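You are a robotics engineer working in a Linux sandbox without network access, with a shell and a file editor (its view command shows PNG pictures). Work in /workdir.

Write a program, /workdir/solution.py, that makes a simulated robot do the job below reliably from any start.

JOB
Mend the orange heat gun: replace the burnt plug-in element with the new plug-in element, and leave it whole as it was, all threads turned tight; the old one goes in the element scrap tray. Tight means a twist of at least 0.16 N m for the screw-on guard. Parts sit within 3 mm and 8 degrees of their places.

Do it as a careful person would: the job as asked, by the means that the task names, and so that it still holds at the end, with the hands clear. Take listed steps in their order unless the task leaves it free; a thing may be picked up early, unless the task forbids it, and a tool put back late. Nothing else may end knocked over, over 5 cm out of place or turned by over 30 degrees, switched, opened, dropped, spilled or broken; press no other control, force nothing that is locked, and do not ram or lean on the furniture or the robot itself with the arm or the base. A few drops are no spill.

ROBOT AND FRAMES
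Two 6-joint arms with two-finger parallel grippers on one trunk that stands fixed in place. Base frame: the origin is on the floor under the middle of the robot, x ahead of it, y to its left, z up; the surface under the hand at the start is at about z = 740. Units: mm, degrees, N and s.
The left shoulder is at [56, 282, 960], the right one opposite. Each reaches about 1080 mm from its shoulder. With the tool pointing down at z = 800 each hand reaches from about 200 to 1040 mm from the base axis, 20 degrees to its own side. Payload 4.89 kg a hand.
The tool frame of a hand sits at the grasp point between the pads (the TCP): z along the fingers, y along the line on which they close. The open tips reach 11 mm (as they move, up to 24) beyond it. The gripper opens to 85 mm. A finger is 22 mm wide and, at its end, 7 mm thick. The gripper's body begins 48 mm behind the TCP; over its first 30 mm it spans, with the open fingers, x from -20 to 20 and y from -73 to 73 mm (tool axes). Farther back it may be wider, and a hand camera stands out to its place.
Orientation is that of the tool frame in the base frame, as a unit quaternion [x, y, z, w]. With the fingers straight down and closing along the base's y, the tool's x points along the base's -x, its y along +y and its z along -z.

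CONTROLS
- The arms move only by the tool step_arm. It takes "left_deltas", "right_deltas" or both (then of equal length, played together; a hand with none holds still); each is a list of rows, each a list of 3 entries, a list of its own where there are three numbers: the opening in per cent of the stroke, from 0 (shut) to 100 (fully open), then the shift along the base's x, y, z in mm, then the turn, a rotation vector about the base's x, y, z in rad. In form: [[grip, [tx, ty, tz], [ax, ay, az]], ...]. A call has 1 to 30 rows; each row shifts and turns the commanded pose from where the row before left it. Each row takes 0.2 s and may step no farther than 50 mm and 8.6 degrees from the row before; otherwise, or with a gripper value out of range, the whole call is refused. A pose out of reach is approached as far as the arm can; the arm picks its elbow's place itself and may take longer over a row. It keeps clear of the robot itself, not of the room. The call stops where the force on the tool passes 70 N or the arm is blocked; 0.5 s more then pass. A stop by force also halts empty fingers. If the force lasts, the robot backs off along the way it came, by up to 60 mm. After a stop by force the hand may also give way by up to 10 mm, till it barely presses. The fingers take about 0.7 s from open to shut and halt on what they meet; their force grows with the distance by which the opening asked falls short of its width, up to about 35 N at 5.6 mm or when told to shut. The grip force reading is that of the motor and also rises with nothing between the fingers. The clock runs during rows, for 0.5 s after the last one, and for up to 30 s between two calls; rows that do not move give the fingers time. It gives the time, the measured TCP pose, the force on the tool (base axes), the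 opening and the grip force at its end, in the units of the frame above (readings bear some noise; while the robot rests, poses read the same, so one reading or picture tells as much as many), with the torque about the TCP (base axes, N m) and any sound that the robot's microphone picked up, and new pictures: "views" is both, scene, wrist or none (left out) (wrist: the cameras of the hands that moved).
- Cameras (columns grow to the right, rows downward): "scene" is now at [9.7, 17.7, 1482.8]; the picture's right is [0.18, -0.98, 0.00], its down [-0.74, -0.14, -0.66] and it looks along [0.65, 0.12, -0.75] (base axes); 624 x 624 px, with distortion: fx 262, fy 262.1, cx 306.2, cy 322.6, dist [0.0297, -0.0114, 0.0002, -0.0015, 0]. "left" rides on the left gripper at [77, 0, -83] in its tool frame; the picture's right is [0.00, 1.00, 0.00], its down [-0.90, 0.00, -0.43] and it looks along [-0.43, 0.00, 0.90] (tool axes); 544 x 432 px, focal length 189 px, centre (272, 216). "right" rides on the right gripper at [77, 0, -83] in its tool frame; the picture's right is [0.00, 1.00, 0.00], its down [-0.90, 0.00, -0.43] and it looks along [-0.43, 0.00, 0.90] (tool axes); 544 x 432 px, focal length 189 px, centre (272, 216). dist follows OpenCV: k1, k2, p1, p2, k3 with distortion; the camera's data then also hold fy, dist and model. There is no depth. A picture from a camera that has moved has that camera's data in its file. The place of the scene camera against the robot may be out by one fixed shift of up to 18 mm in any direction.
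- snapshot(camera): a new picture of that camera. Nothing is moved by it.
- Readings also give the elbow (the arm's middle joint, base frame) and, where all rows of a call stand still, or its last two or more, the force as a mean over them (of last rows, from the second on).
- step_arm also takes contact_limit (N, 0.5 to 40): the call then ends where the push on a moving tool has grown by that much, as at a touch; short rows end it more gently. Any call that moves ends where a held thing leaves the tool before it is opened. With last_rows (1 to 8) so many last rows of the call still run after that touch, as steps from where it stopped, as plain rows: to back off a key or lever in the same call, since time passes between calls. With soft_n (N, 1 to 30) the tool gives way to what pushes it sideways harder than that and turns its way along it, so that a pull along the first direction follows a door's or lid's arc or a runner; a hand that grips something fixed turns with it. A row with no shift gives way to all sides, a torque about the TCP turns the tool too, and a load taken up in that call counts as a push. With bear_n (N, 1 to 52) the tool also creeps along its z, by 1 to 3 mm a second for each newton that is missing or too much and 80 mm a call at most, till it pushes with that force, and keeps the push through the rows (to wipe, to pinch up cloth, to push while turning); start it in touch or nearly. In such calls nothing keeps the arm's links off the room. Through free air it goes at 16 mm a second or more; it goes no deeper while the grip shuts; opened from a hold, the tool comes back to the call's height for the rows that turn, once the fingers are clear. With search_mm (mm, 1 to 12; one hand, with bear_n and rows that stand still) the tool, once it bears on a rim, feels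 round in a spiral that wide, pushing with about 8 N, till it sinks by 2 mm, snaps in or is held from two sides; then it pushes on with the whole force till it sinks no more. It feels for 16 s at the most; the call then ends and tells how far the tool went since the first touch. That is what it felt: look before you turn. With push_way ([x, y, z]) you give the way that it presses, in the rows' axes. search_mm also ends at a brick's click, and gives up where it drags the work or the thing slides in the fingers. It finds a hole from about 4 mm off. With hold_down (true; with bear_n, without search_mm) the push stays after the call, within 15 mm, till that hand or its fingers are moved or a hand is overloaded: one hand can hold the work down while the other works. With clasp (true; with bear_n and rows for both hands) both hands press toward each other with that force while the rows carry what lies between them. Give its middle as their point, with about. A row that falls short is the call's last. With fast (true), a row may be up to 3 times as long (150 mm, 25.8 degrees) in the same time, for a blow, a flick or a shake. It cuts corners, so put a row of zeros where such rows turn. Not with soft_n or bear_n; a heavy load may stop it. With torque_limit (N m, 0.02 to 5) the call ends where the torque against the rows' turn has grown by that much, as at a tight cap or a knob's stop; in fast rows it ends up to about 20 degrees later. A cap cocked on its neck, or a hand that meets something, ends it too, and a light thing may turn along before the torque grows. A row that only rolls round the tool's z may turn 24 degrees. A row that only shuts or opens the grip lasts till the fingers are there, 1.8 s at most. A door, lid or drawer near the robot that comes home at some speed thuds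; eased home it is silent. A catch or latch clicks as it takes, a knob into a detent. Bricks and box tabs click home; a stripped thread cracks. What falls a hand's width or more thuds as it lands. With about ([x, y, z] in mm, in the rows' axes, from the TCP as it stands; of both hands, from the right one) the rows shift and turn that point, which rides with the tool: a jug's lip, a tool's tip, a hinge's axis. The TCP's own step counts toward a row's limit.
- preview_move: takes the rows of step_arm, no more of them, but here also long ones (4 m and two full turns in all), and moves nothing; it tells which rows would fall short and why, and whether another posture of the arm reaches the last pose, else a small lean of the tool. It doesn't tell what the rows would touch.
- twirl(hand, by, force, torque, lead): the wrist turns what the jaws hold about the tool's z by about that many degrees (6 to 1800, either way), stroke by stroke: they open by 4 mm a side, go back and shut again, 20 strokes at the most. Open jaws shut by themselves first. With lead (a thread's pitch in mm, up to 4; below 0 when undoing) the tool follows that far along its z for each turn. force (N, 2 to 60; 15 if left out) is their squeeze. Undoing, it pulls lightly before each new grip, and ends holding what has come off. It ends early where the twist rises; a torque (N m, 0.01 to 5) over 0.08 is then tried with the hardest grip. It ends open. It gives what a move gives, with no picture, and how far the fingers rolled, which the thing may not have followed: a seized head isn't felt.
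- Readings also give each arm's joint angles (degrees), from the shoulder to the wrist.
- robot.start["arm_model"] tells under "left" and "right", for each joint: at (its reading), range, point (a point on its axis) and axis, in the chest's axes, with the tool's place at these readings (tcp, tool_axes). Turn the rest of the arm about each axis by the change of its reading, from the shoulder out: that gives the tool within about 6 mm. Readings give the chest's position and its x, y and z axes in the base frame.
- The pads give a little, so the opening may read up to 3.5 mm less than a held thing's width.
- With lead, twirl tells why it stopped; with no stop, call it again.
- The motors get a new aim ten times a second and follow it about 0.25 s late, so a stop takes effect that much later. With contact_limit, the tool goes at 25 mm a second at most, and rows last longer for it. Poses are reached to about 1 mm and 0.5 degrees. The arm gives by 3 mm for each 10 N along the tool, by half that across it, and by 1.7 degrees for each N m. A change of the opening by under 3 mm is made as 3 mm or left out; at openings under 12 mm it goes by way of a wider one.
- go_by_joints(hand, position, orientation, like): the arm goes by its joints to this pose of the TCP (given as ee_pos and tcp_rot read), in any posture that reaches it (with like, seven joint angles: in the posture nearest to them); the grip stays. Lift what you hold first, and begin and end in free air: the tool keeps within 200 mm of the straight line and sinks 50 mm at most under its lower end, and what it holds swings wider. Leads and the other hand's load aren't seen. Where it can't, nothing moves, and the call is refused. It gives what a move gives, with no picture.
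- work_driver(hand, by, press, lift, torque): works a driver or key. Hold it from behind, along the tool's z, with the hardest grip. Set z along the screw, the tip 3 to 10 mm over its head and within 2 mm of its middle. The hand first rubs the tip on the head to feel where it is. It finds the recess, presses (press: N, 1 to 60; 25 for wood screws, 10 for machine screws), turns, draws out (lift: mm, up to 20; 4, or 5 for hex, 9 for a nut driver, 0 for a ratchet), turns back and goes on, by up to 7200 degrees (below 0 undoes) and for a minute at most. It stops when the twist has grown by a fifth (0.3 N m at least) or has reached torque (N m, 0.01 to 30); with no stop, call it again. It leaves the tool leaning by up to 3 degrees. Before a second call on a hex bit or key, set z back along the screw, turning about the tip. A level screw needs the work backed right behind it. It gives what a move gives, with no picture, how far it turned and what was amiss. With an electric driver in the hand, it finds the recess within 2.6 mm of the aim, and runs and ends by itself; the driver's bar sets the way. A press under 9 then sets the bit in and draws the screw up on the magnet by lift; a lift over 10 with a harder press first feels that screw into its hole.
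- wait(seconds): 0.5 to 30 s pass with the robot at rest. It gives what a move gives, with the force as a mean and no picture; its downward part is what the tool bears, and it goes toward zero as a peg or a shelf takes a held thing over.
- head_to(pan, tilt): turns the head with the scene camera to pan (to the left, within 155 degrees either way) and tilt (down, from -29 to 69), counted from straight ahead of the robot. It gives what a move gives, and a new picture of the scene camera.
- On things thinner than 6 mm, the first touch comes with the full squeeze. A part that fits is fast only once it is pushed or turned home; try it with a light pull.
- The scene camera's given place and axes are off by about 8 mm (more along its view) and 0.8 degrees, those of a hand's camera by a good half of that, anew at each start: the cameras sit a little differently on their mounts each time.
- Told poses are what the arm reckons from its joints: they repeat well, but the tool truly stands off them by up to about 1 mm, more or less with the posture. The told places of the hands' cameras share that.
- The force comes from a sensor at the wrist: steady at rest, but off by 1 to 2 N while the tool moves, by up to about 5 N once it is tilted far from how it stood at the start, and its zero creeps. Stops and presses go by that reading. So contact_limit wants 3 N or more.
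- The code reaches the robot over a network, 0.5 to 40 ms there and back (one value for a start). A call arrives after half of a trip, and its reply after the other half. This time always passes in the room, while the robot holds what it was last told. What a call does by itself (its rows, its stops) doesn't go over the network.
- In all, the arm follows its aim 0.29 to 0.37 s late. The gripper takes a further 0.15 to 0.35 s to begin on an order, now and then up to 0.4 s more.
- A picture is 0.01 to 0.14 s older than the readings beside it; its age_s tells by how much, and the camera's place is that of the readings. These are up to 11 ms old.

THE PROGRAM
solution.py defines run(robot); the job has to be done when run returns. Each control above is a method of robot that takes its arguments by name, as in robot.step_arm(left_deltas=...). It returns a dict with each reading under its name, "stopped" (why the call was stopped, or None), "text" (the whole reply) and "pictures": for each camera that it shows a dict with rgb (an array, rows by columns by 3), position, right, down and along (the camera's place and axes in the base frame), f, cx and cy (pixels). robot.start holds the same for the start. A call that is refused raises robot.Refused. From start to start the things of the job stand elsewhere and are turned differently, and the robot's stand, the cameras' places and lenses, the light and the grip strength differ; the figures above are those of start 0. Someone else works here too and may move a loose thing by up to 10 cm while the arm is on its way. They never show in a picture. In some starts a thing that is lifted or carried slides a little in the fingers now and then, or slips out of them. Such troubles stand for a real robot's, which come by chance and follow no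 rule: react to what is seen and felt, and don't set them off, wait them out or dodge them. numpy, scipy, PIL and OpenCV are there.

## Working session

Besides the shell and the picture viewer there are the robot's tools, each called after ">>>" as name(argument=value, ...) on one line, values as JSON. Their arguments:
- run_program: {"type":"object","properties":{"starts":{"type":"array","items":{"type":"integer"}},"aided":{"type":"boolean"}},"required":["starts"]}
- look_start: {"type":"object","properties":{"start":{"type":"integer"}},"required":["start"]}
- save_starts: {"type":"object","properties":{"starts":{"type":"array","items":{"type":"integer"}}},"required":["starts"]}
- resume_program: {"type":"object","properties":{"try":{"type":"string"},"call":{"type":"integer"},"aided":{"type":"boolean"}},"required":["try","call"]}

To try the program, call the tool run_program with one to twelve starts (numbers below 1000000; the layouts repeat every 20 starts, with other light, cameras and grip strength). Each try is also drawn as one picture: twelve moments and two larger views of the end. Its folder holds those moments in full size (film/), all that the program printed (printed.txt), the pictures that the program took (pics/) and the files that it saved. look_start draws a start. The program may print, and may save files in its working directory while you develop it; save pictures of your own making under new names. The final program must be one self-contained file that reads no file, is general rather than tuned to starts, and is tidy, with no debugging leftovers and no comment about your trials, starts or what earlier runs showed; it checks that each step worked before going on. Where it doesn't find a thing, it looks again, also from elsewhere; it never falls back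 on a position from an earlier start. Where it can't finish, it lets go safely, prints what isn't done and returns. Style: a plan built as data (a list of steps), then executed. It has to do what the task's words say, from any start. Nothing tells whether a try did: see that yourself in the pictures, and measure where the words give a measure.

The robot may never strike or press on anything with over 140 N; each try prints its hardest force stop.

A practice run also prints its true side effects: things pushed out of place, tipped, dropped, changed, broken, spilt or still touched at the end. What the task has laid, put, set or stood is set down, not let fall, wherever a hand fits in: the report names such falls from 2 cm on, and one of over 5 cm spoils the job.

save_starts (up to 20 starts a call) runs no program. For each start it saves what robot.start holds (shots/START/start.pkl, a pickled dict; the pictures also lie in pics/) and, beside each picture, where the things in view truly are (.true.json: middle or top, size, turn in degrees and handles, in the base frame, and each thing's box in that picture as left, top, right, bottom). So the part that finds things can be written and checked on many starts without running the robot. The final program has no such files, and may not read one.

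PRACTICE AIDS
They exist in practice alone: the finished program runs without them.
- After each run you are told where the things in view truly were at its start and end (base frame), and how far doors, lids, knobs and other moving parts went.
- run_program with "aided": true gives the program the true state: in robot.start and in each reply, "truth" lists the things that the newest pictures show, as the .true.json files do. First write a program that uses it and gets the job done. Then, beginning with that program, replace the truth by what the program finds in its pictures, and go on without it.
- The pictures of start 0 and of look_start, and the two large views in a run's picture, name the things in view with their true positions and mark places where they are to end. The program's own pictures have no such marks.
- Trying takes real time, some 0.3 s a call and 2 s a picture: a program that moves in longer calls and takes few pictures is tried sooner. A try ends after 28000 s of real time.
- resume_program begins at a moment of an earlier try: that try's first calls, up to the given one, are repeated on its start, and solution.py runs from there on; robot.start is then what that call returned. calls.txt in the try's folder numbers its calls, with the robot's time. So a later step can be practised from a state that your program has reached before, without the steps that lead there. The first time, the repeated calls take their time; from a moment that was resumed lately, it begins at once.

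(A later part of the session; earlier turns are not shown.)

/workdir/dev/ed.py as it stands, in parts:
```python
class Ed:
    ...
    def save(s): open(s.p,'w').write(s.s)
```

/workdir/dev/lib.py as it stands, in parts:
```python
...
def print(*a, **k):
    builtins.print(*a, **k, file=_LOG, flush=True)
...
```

View /workdir/runs/073_start149/film.png

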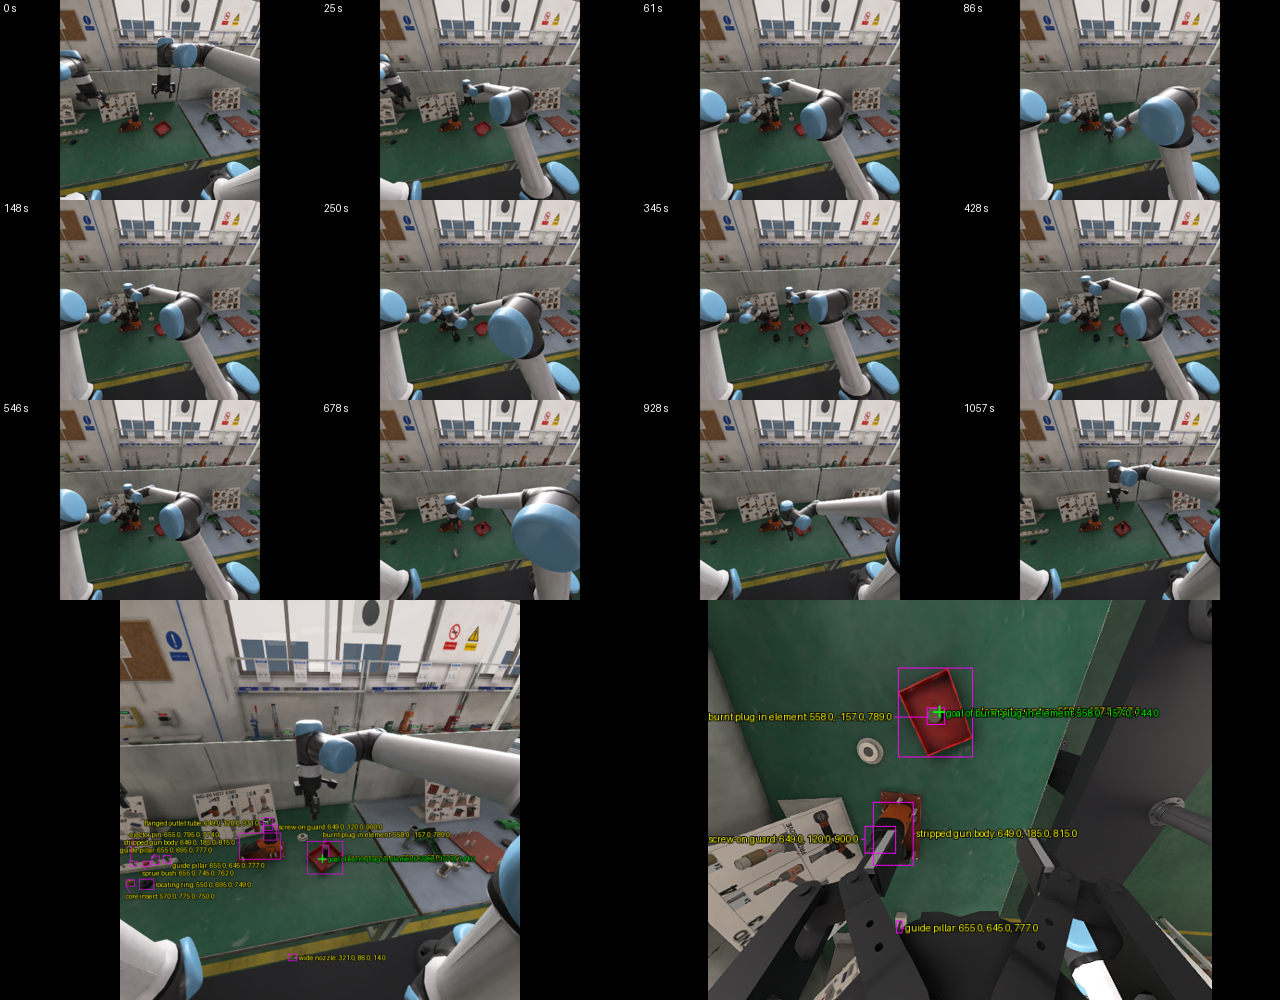

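View /workdir/runs/073_start144/film.png

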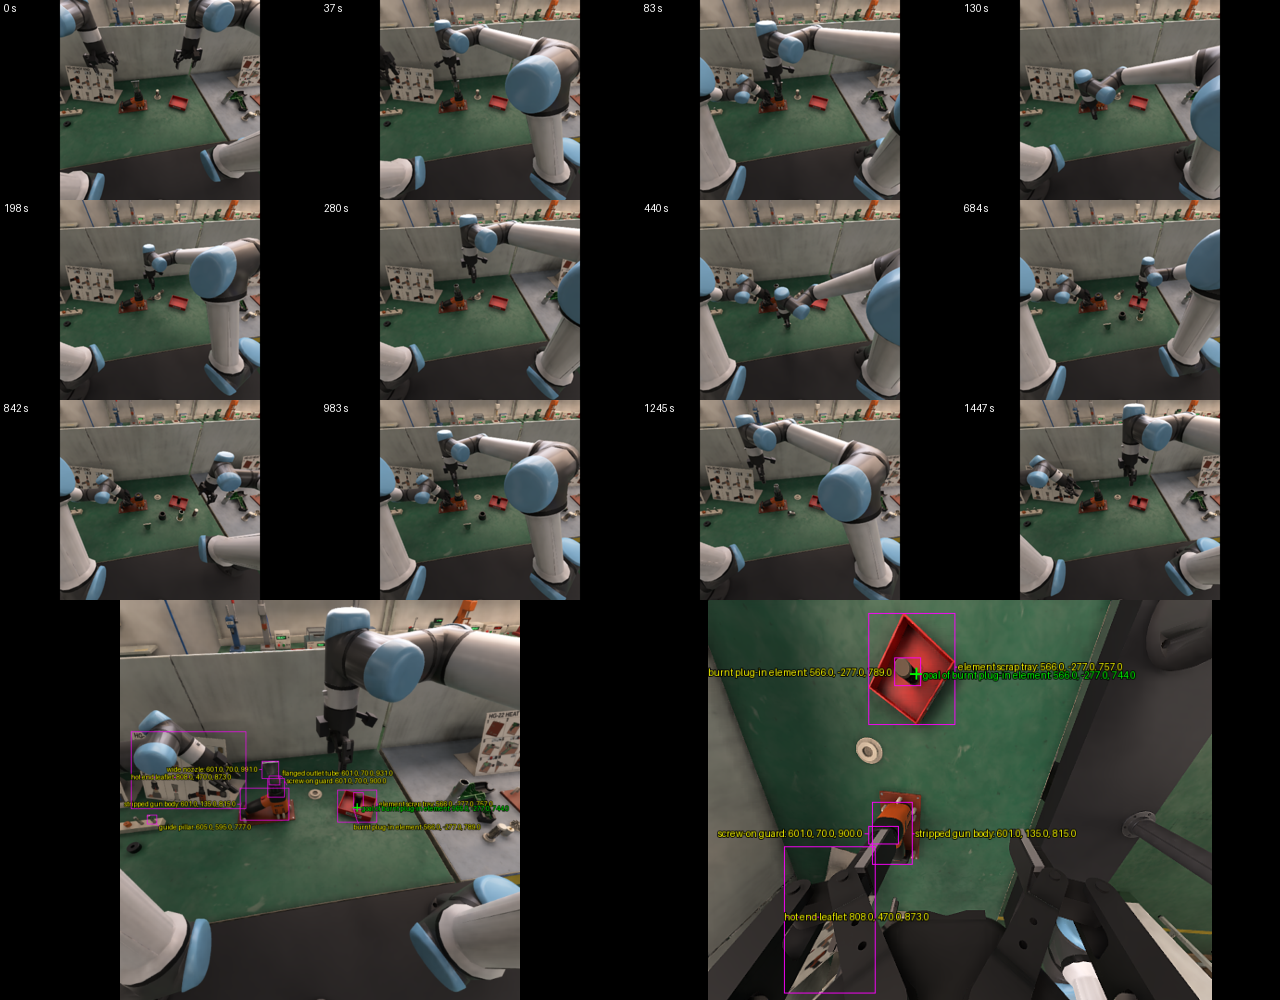

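View /workdir/runs/073_start151/film.png

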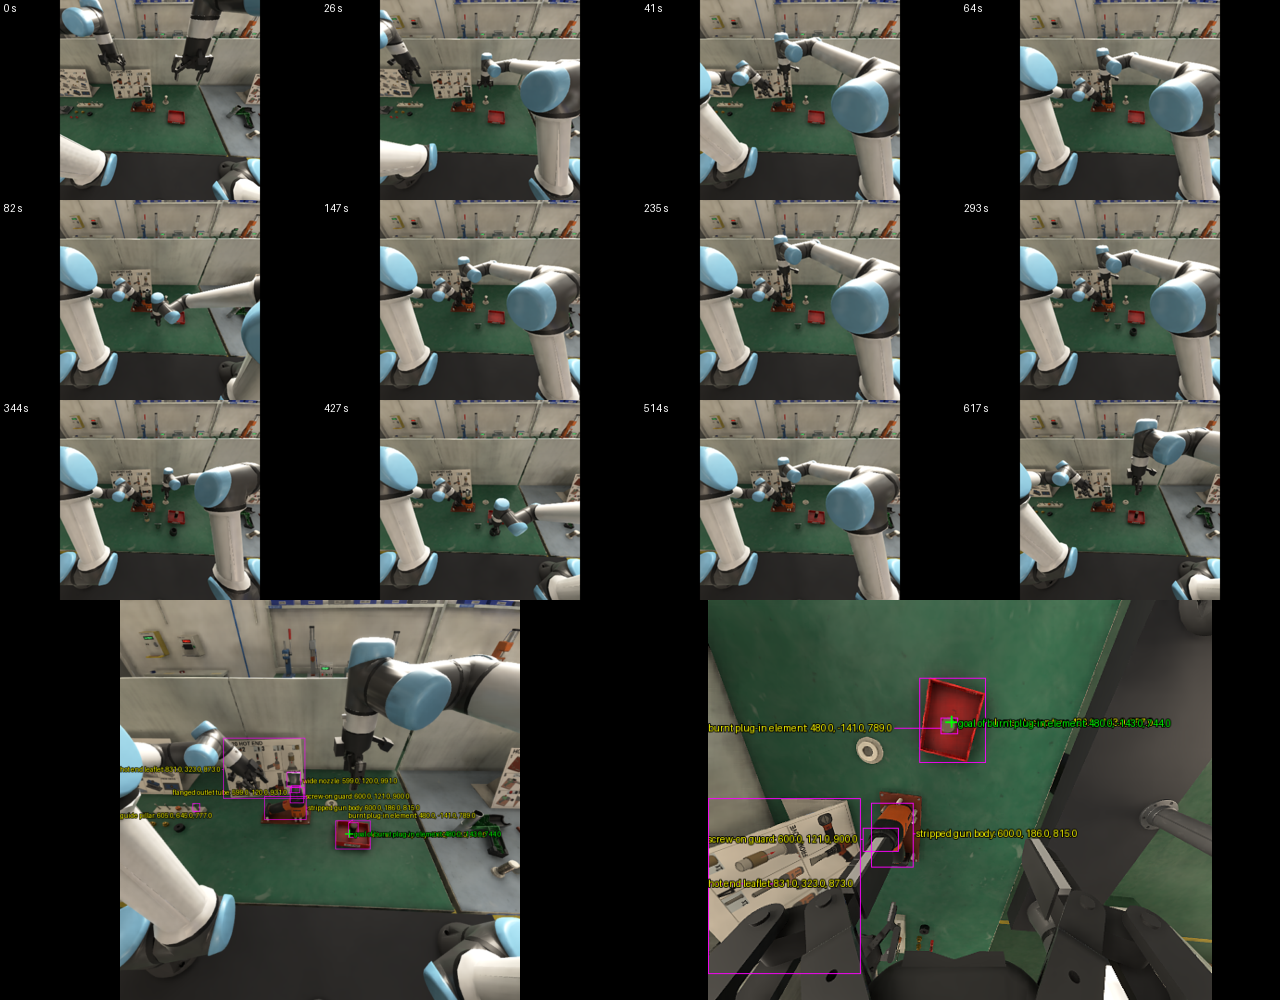

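```bash
cd /workdir; cmp solution.py runs/073_start151/solution.py && echo same; ls runs/073_start144/pics | wc -l; ls runs/073_start144/pics | grep png | tr '\n' ' ' | cut -c1-2500; echo; ls runs/073_start151/pics | grep png | tr '\n' ' '
```

```text
same
290
000_left.png 000_right.png 000_scene.png 004_right.png 007_right.png 010_right.png 012_right.png 015_right.png 017_right.png 019_right.png 022_right.png 032_right.png 035_right.png 041_right.png 050_right.png 052_right.png 056_right.png 061_right.png 094_right.png 1002_right.png 1011_right.png 1017_right.png 1042_right.png 105_right.png 1067_right.png 1073_right.png 1075_right.png 1079_right.png 1089_right.png 1101_right.png 1103_right.png 1111_right.png 1113_right.png 1117_right.png 1128_right.png 1149_right.png 1151_right.png 1158_right.png 115_right.png 1160_right.png 125_right.png 135_right.png 145_right.png 155_right.png 164_right.png 174_right.png 184_right.png 192_right.png 198_right.png 206_right.png 216_right.png 225_right.png 232_right.png 242_right.png 252_right.png 261_right.png 270_right.png 277_right.png 286_right.png 295_right.png 301_right.png 331_right.png 357_right.png 364_right.png 373_right.png 380_right.png 384_right.png 388_right.png 399_right.png 412_right.png 414_right.png 444_right.png 450_right.png 453_right.png 456_right.png 460_right.png 473_right.png 480_right.png 482_right.png 485_right.png 489_right.png 505_right.png 513_right.png 521_right.png 525_right.png 527_right.png 534_right.png 542_right.png 551_right.png 560_right.png 570_right.png 579_right.png 587_right.png 594_right.png 603_right.png 612_right.png 620_right.png 626_right.png 632_right.png 640_right.png 648_right.png 655_right.png 689_right.png 714_right.png 717_right.png 719_right.png 723_right.png 734_right.png 746_right.png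 752_right.png 754_right.png 762_right.png 764_right.png 768_right.png 779_right.png 795_right.png 797_right.png 802_right.png 804_right.png 811_right.png 813_right.png 819_right.png 829_right.png 837_right.png 839_right.png 844_right.png 846_right.png 853_right.png 856_right.png 861_right.png 871_right.png 894_right.png 896_right.png 903_right.png 905_right.png 909_right.png 937_right.png 944_right.png 950_right.png 957_right.png 966_right.png 974_right.png 980_right.png 986_right.png 993_right.png 

000_left.png 000_right.png 000_scene.png 004_right.png 007_right.png 010_right.png 012_right.png 014_right.png 017_right.png 019_right.png 021_right.png 032_right.png 035_right.png 041_right.png 050_right.png 052_right.png 056_right.png 061_right.png 088_right.png 095_right.png 097_right.png 132_right.png 138_right.png 140_right.png 144_right.png 148_right.png 159_right.png 165_right.png 167_right.png 171_right.png 175_right.png 192_right.png 199_right.png 207_right.png 212_right.png 214_right.png 221_right.png 223_right.png 228_right.png 239_right.png 256_right.png 258_right.png 262_right.png 264_right.png 272_right.png 274_right.png 278_right.png 284_right.png 293_right.png 295_right.png 299_right.png 301_right.png 309_right.png 311_right.png 315_right.png 325_right.png 348_right.png 350_right.png 357_right.png 359_right.png 363_right.png 375_right.png 396_right.png 398_right.png 406_right.png 408_right.png 
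```

```bash
cd /workdir; cmp solution.py dev/main_v17.py && echo same; python -m py_compile solution.py && echo compiles; grep -nE "open\(|truth|pickle|imwrite|\.save\(" solution.py | head; ls runs | tail -14; for s in 144 149 151; do echo == $s; cat runs/073_start$s/printed.txt | tail -20; done; ls runs/073_start151/pics | tail -60 | grep png; ls runs/073_start144/pics | grep png | awk -F_ '$1>=500 && $1<=700' | tr '\n' ' '
```

```text
same
compiles
072_start126
072_start138
073_start140
073_start141
073_start142
073_start143
073_start144
073_start145
073_start146
073_start147
073_start148
073_start149
073_start150
073_start151
== 144
The nozzle has slipped out of the fingers.
Looking for the nozzle on the bench.
Looking for the nozzle on the bench.
Looking for the new element on the bench.
Putting the new element down to grip it afresh.
The nozzle has slipped out of the fingers.
Looking for the nozzle on the bench.
The heat gun is mended.
== 149
Putting the new element down to grip it afresh.
The nozzle has slipped out of the fingers.
Looking for the nozzle on the bench.
Could not push the nozzle on: the nozzle is not to be seen.
Not done: push the nozzle on; let go of the gun; check the gun; take the hands away.
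== 151
The heat gun is mended.
221_right.png
223_right.png
228_right.png
239_right.png
256_right.png
258_right.png
262_right.png
264_right.png
272_right.png
274_right.png
278_right.png
284_right.png
293_right.png
295_right.png
299_right.png
301_right.png
309_right.png
311_right.png
315_right.png
325_right.png
348_right.png
350_right.png
357_right.png
359_right.png
363_right.png
375_right.png
396_right.png
398_right.png
406_right.png
408_right.png
505_right.png 513_right.png 521_right.png 525_right.png 527_right.png 534_right.png 542_right.png 551_right.png 560_right.png 570_right.png 579_right.png 587_right.png 594_right.png 603_right.png 612_right.png 620_right.png 626_right.png 632_right.png 640_right.png 648_right.png 655_right.png 689_right.png 
```

```bash
cd /workdir; python - <<'E'
from PIL import Image, ImageDraw
import glob,os
def sheet(fs,out,cols=4):
    ims=[Image.open(f).convert('RGB').resize((480,381)) for f in fs]
    rows=(len(ims)+cols-1)//cols
    S=Image.new('RGB',(480*cols,381*rows))
    for i,(im,f) in enumerate(zip(ims,fs)):
        ImageDraw.Draw(im).text((5,5),os.path.basename(f),fill=(255,255,0))
        S.paste(im,(480*(i%cols),381*(i//cols)))
    S.save(out)
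sheet([f'runs/073_start151/pics/{n}_right.png' for n in (223,239,256,258,262,264)],'dev/final_151.png',3)
fs=sorted(glob.glob('runs/073_start144/pics/*_right.png'))
fs=[f for f in fs if 500<=int(os.path.basename(f).split('_')[0])<=700]
sheet(fs[::2][:12],'dev/final_144.png',4)
E
ls runs/073_start151 runs/073_start144
```

```text
runs/073_start144:
calls.txt
film
film.png
pics
printed.txt
solution.py

runs/073_start151:
calls.txt
film
film.png
pics
printed.txt
solution.py
```

View /workdir/dev/final_151.png

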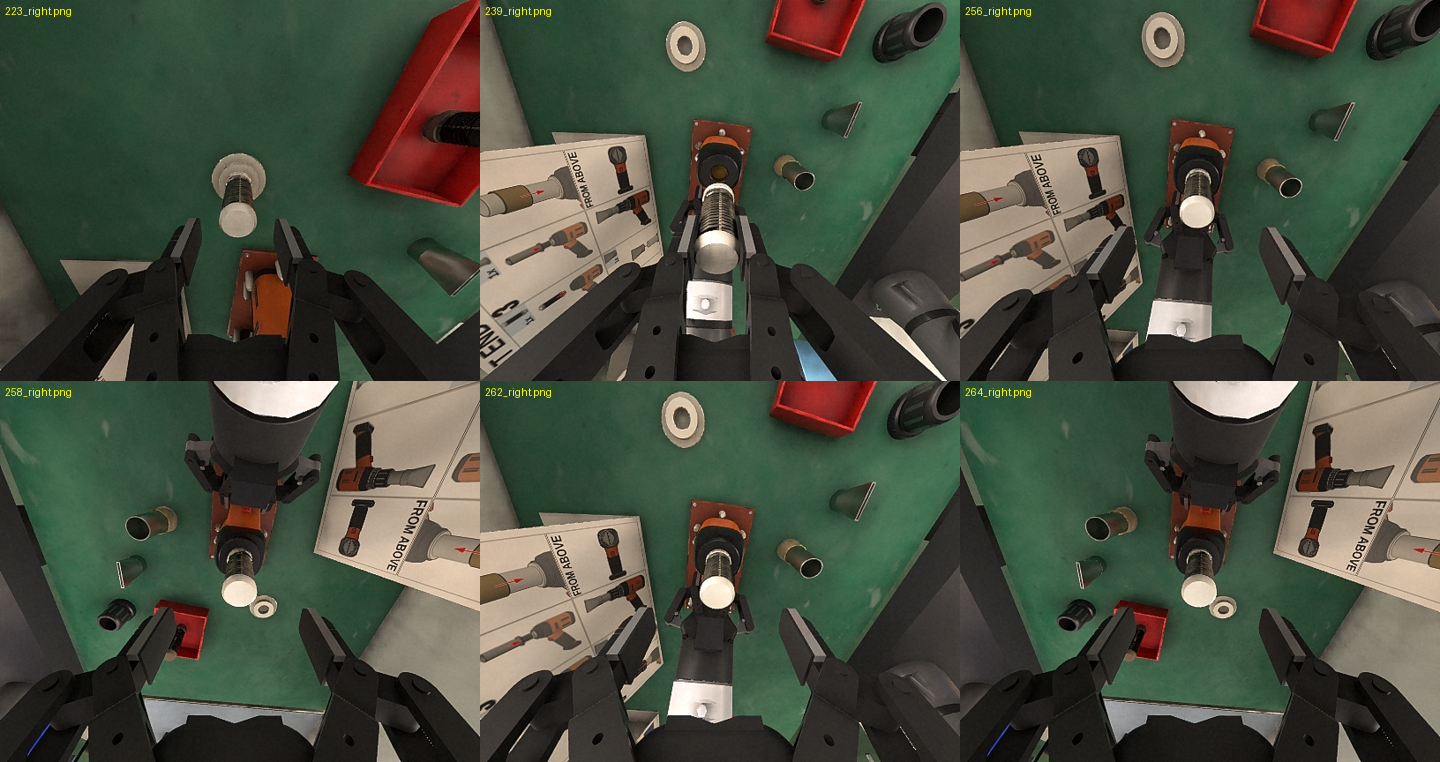

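View /workdir/dev/final_144.png

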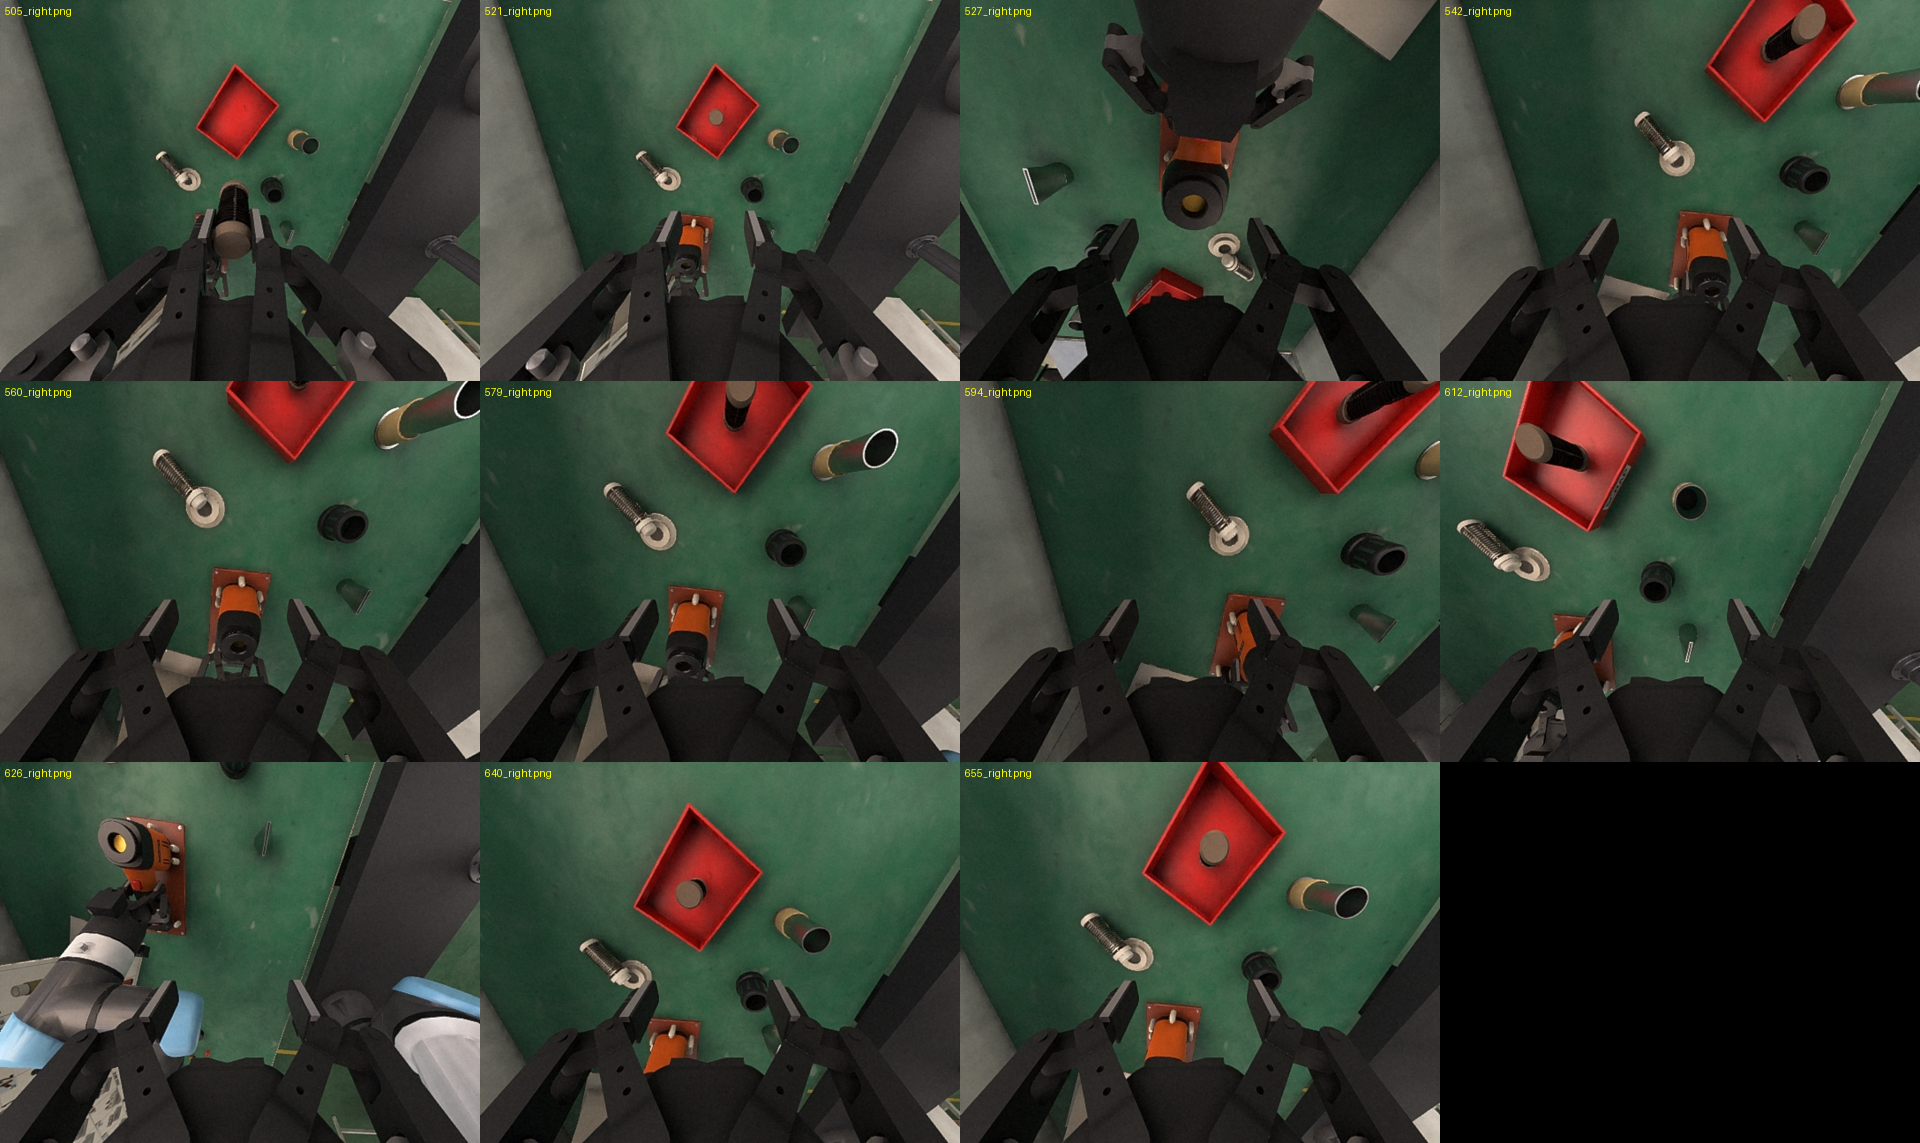

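```bash
cd /workdir; python - <<'E'
from PIL import Image, ImageDraw
import glob,os
def sheet(fs,out,cols=4,w=380,h=302):
    ims=[Image.open(f).convert('RGB').resize((w,h)) for f in fs]
    rows=(len(ims)+cols-1)//cols
    S=Image.new('RGB',(w*cols,h*rows))
    for i,(im,f) in enumerate(zip(ims,fs)):
        ImageDraw.Draw(im).text((5,5),os.path.basename(f),fill=(255,255,0))
        S.paste(im,(w*(i%cols),h*(i//cols)))
    S.save(out)
fs=sorted(glob.glob('runs/073_start144/pics/*_right.png'),key=lambda f:int(os.path.basename(f).split('_')[0]))
fs=[f for f in fs if int(os.path.basename(f).split('_')[0])<505]
print(len(fs),[os.path.basename(f)[:3] for f in fs])
k=max(1,len(fs)//20)
sheet(fs[::k][:25],'dev/final_144b.png',5)
E
head -c 1500 runs/073_start144/calls.txt
```

```text
60 ['000', '004', '007', '010', '012', '015', '017', '019', '022', '032', '035', '041', '050', '052', '056', '061', '094', '105', '115', '125', '135', '145', '155', '164', '174', '184', '192', '198', '206', '216', '225', '232', '242', '252', '261', '270', '277', '286', '295', '301', '331', '357', '364', '373', '380', '384', '388', '399', '412', '414', '444', '450', '453', '456', '460', '473', '480', '482', '485', '489']
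1 3.7 s step_arm
2 5.8 s step_arm
3 5.8 s snapshot
4 9.2 s step_arm
5 10.5 s step_arm
6 10.5 s snapshot
7 12.1 s step_arm
8 12.1 s snapshot
9 15.4 s step_arm
10 15.5 s snapshot
11 17.2 s step_arm
12 17.2 s snapshot
13 20.6 s step_arm
14 20.6 s snapshot
15 22.2 s step_arm
16 22.2 s snapshot
17 25.6 s step_arm
18 25.6 s snapshot
19 26.1 s preview_move
20 28.0 s step_arm
21 28.0 s preview_move
22 31.5 s step_arm
23 31.5 s preview_move
24 31.5 s preview_move
25 33.2 s step_arm
26 34.3 s step_arm
27 34.3 s snapshot
28 36.9 s step_arm
29 36.9 s snapshot
30 39.4 s step_arm
31 39.9 s preview_move
32 42.4 s step_arm
33 43.9 s step_arm
34 43.9 s snapshot
35 47.6 s step_arm
36 48.6 s wait
37 51.0 s step_arm
38 52.0 s wait
39 52.0 s preview_move
40 53.1 s step_arm
41 53.1 s snapshot
42 55.7 s step_arm
43 55.7 s snapshot
44 58.2 s step_arm
45 60.0 s step_arm
46 60.0 s snapshot
47 63.1 s step_arm
48 64.2 s step_arm
49 66.6 s step_arm
50 66.6 s snapshot
51 67.6 s wait
52 68.5 s step_arm
53 69.6 s step_arm
54 70.7 s step_arm
55 71.8 s step_arm
56 72.9 s step_arm
57 74.0 s step_arm
58 76.0 s step_arm
59 77.1 s step_arm
60 78.2 s step_arm
61 79.0 s step_arm
62 79.1 s preview_move
63 80.5 s step_arm
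64 80.6 s preview_move
65 82.6 s step_arm
66 84.6 s step_arm
67 86.7 s step_arm
68 88.4 s step_arm
69 90.2 s step_arm
70 93.3 s step_arm
71 93.3 s preview_move
72 93.4 s preview_move
73 93.4 s preview_move
74 93.4 s preview_move
75 94.5 s step_arm
76 94.5 s preview_move
77 95.6 s step_arm
78 95.6 s 
```

View /workdir/dev/final_144b.png

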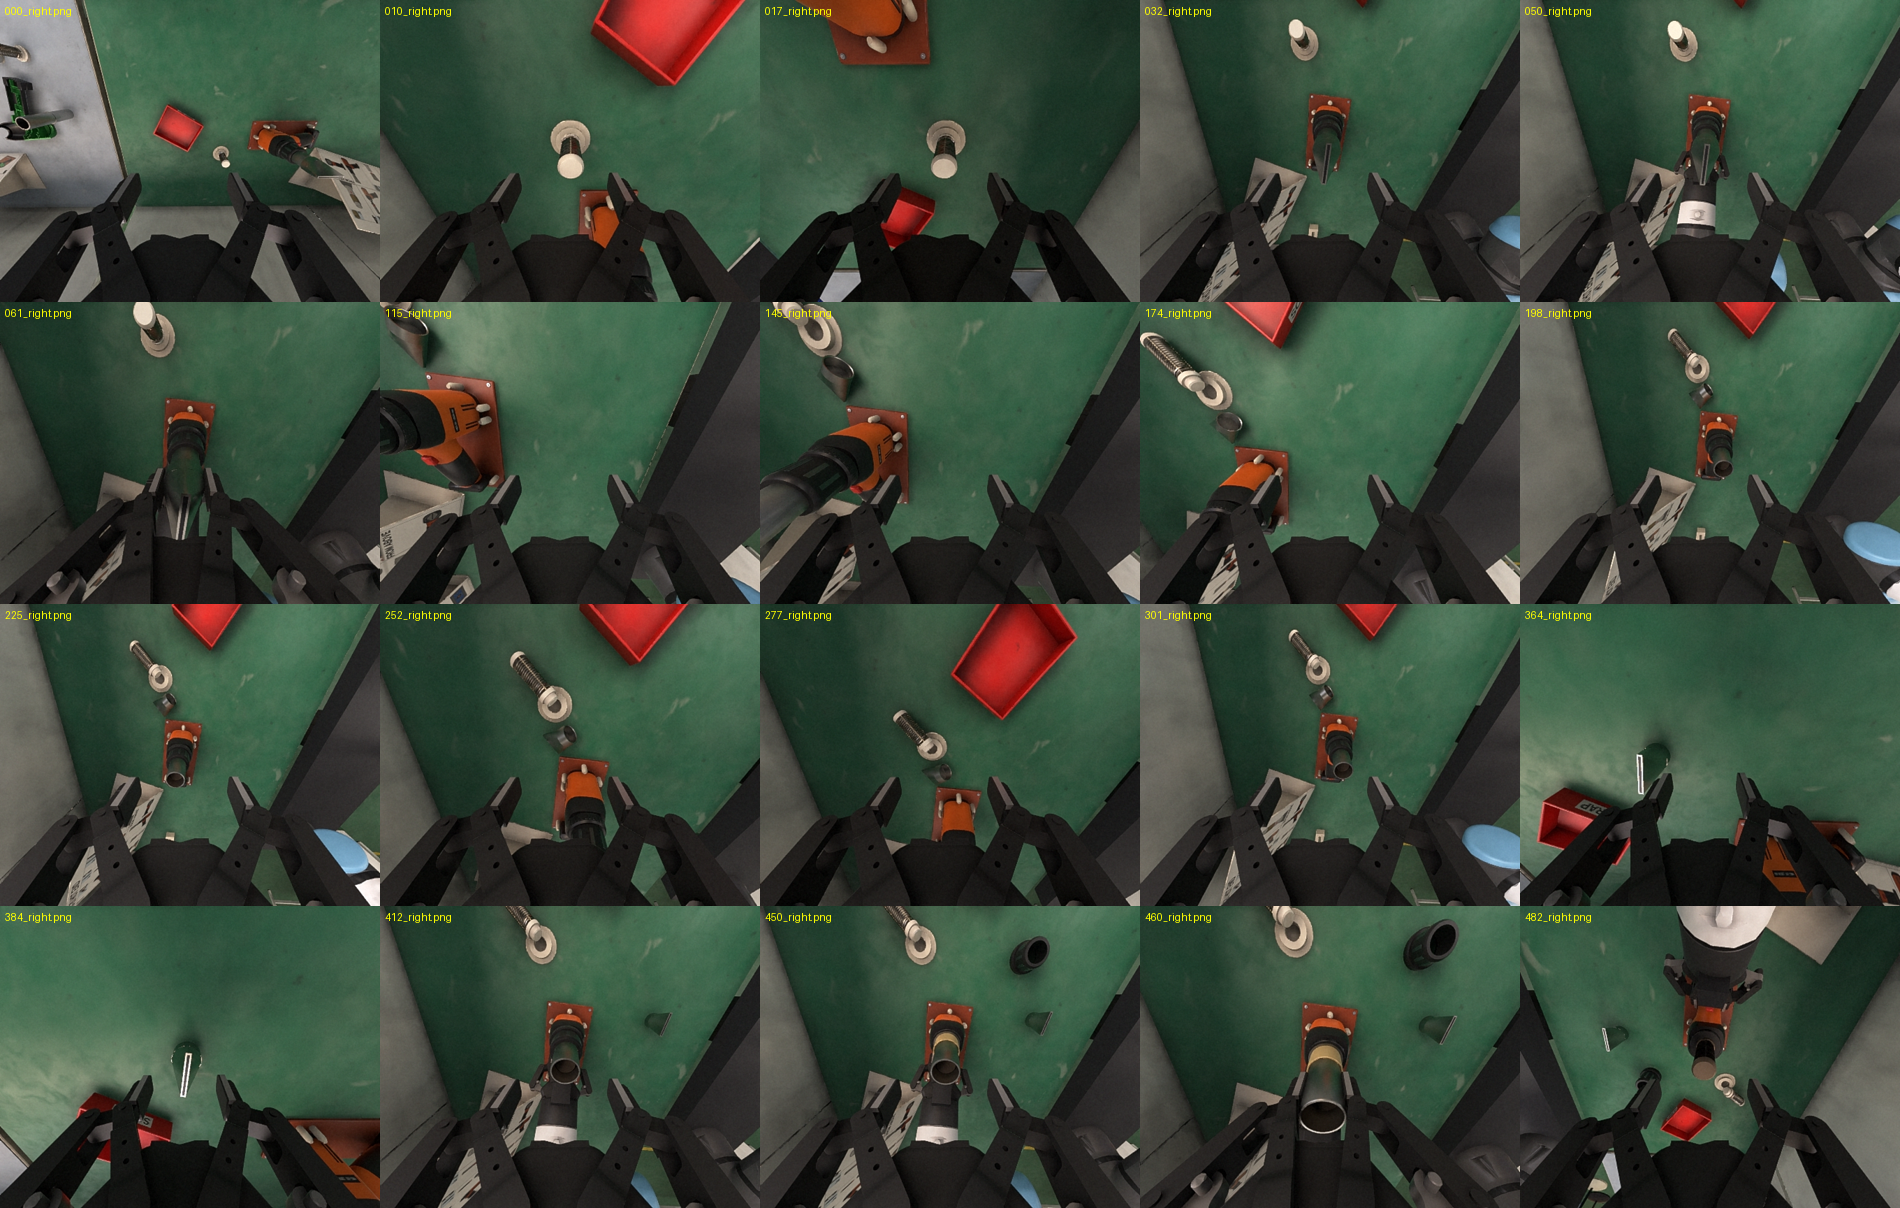

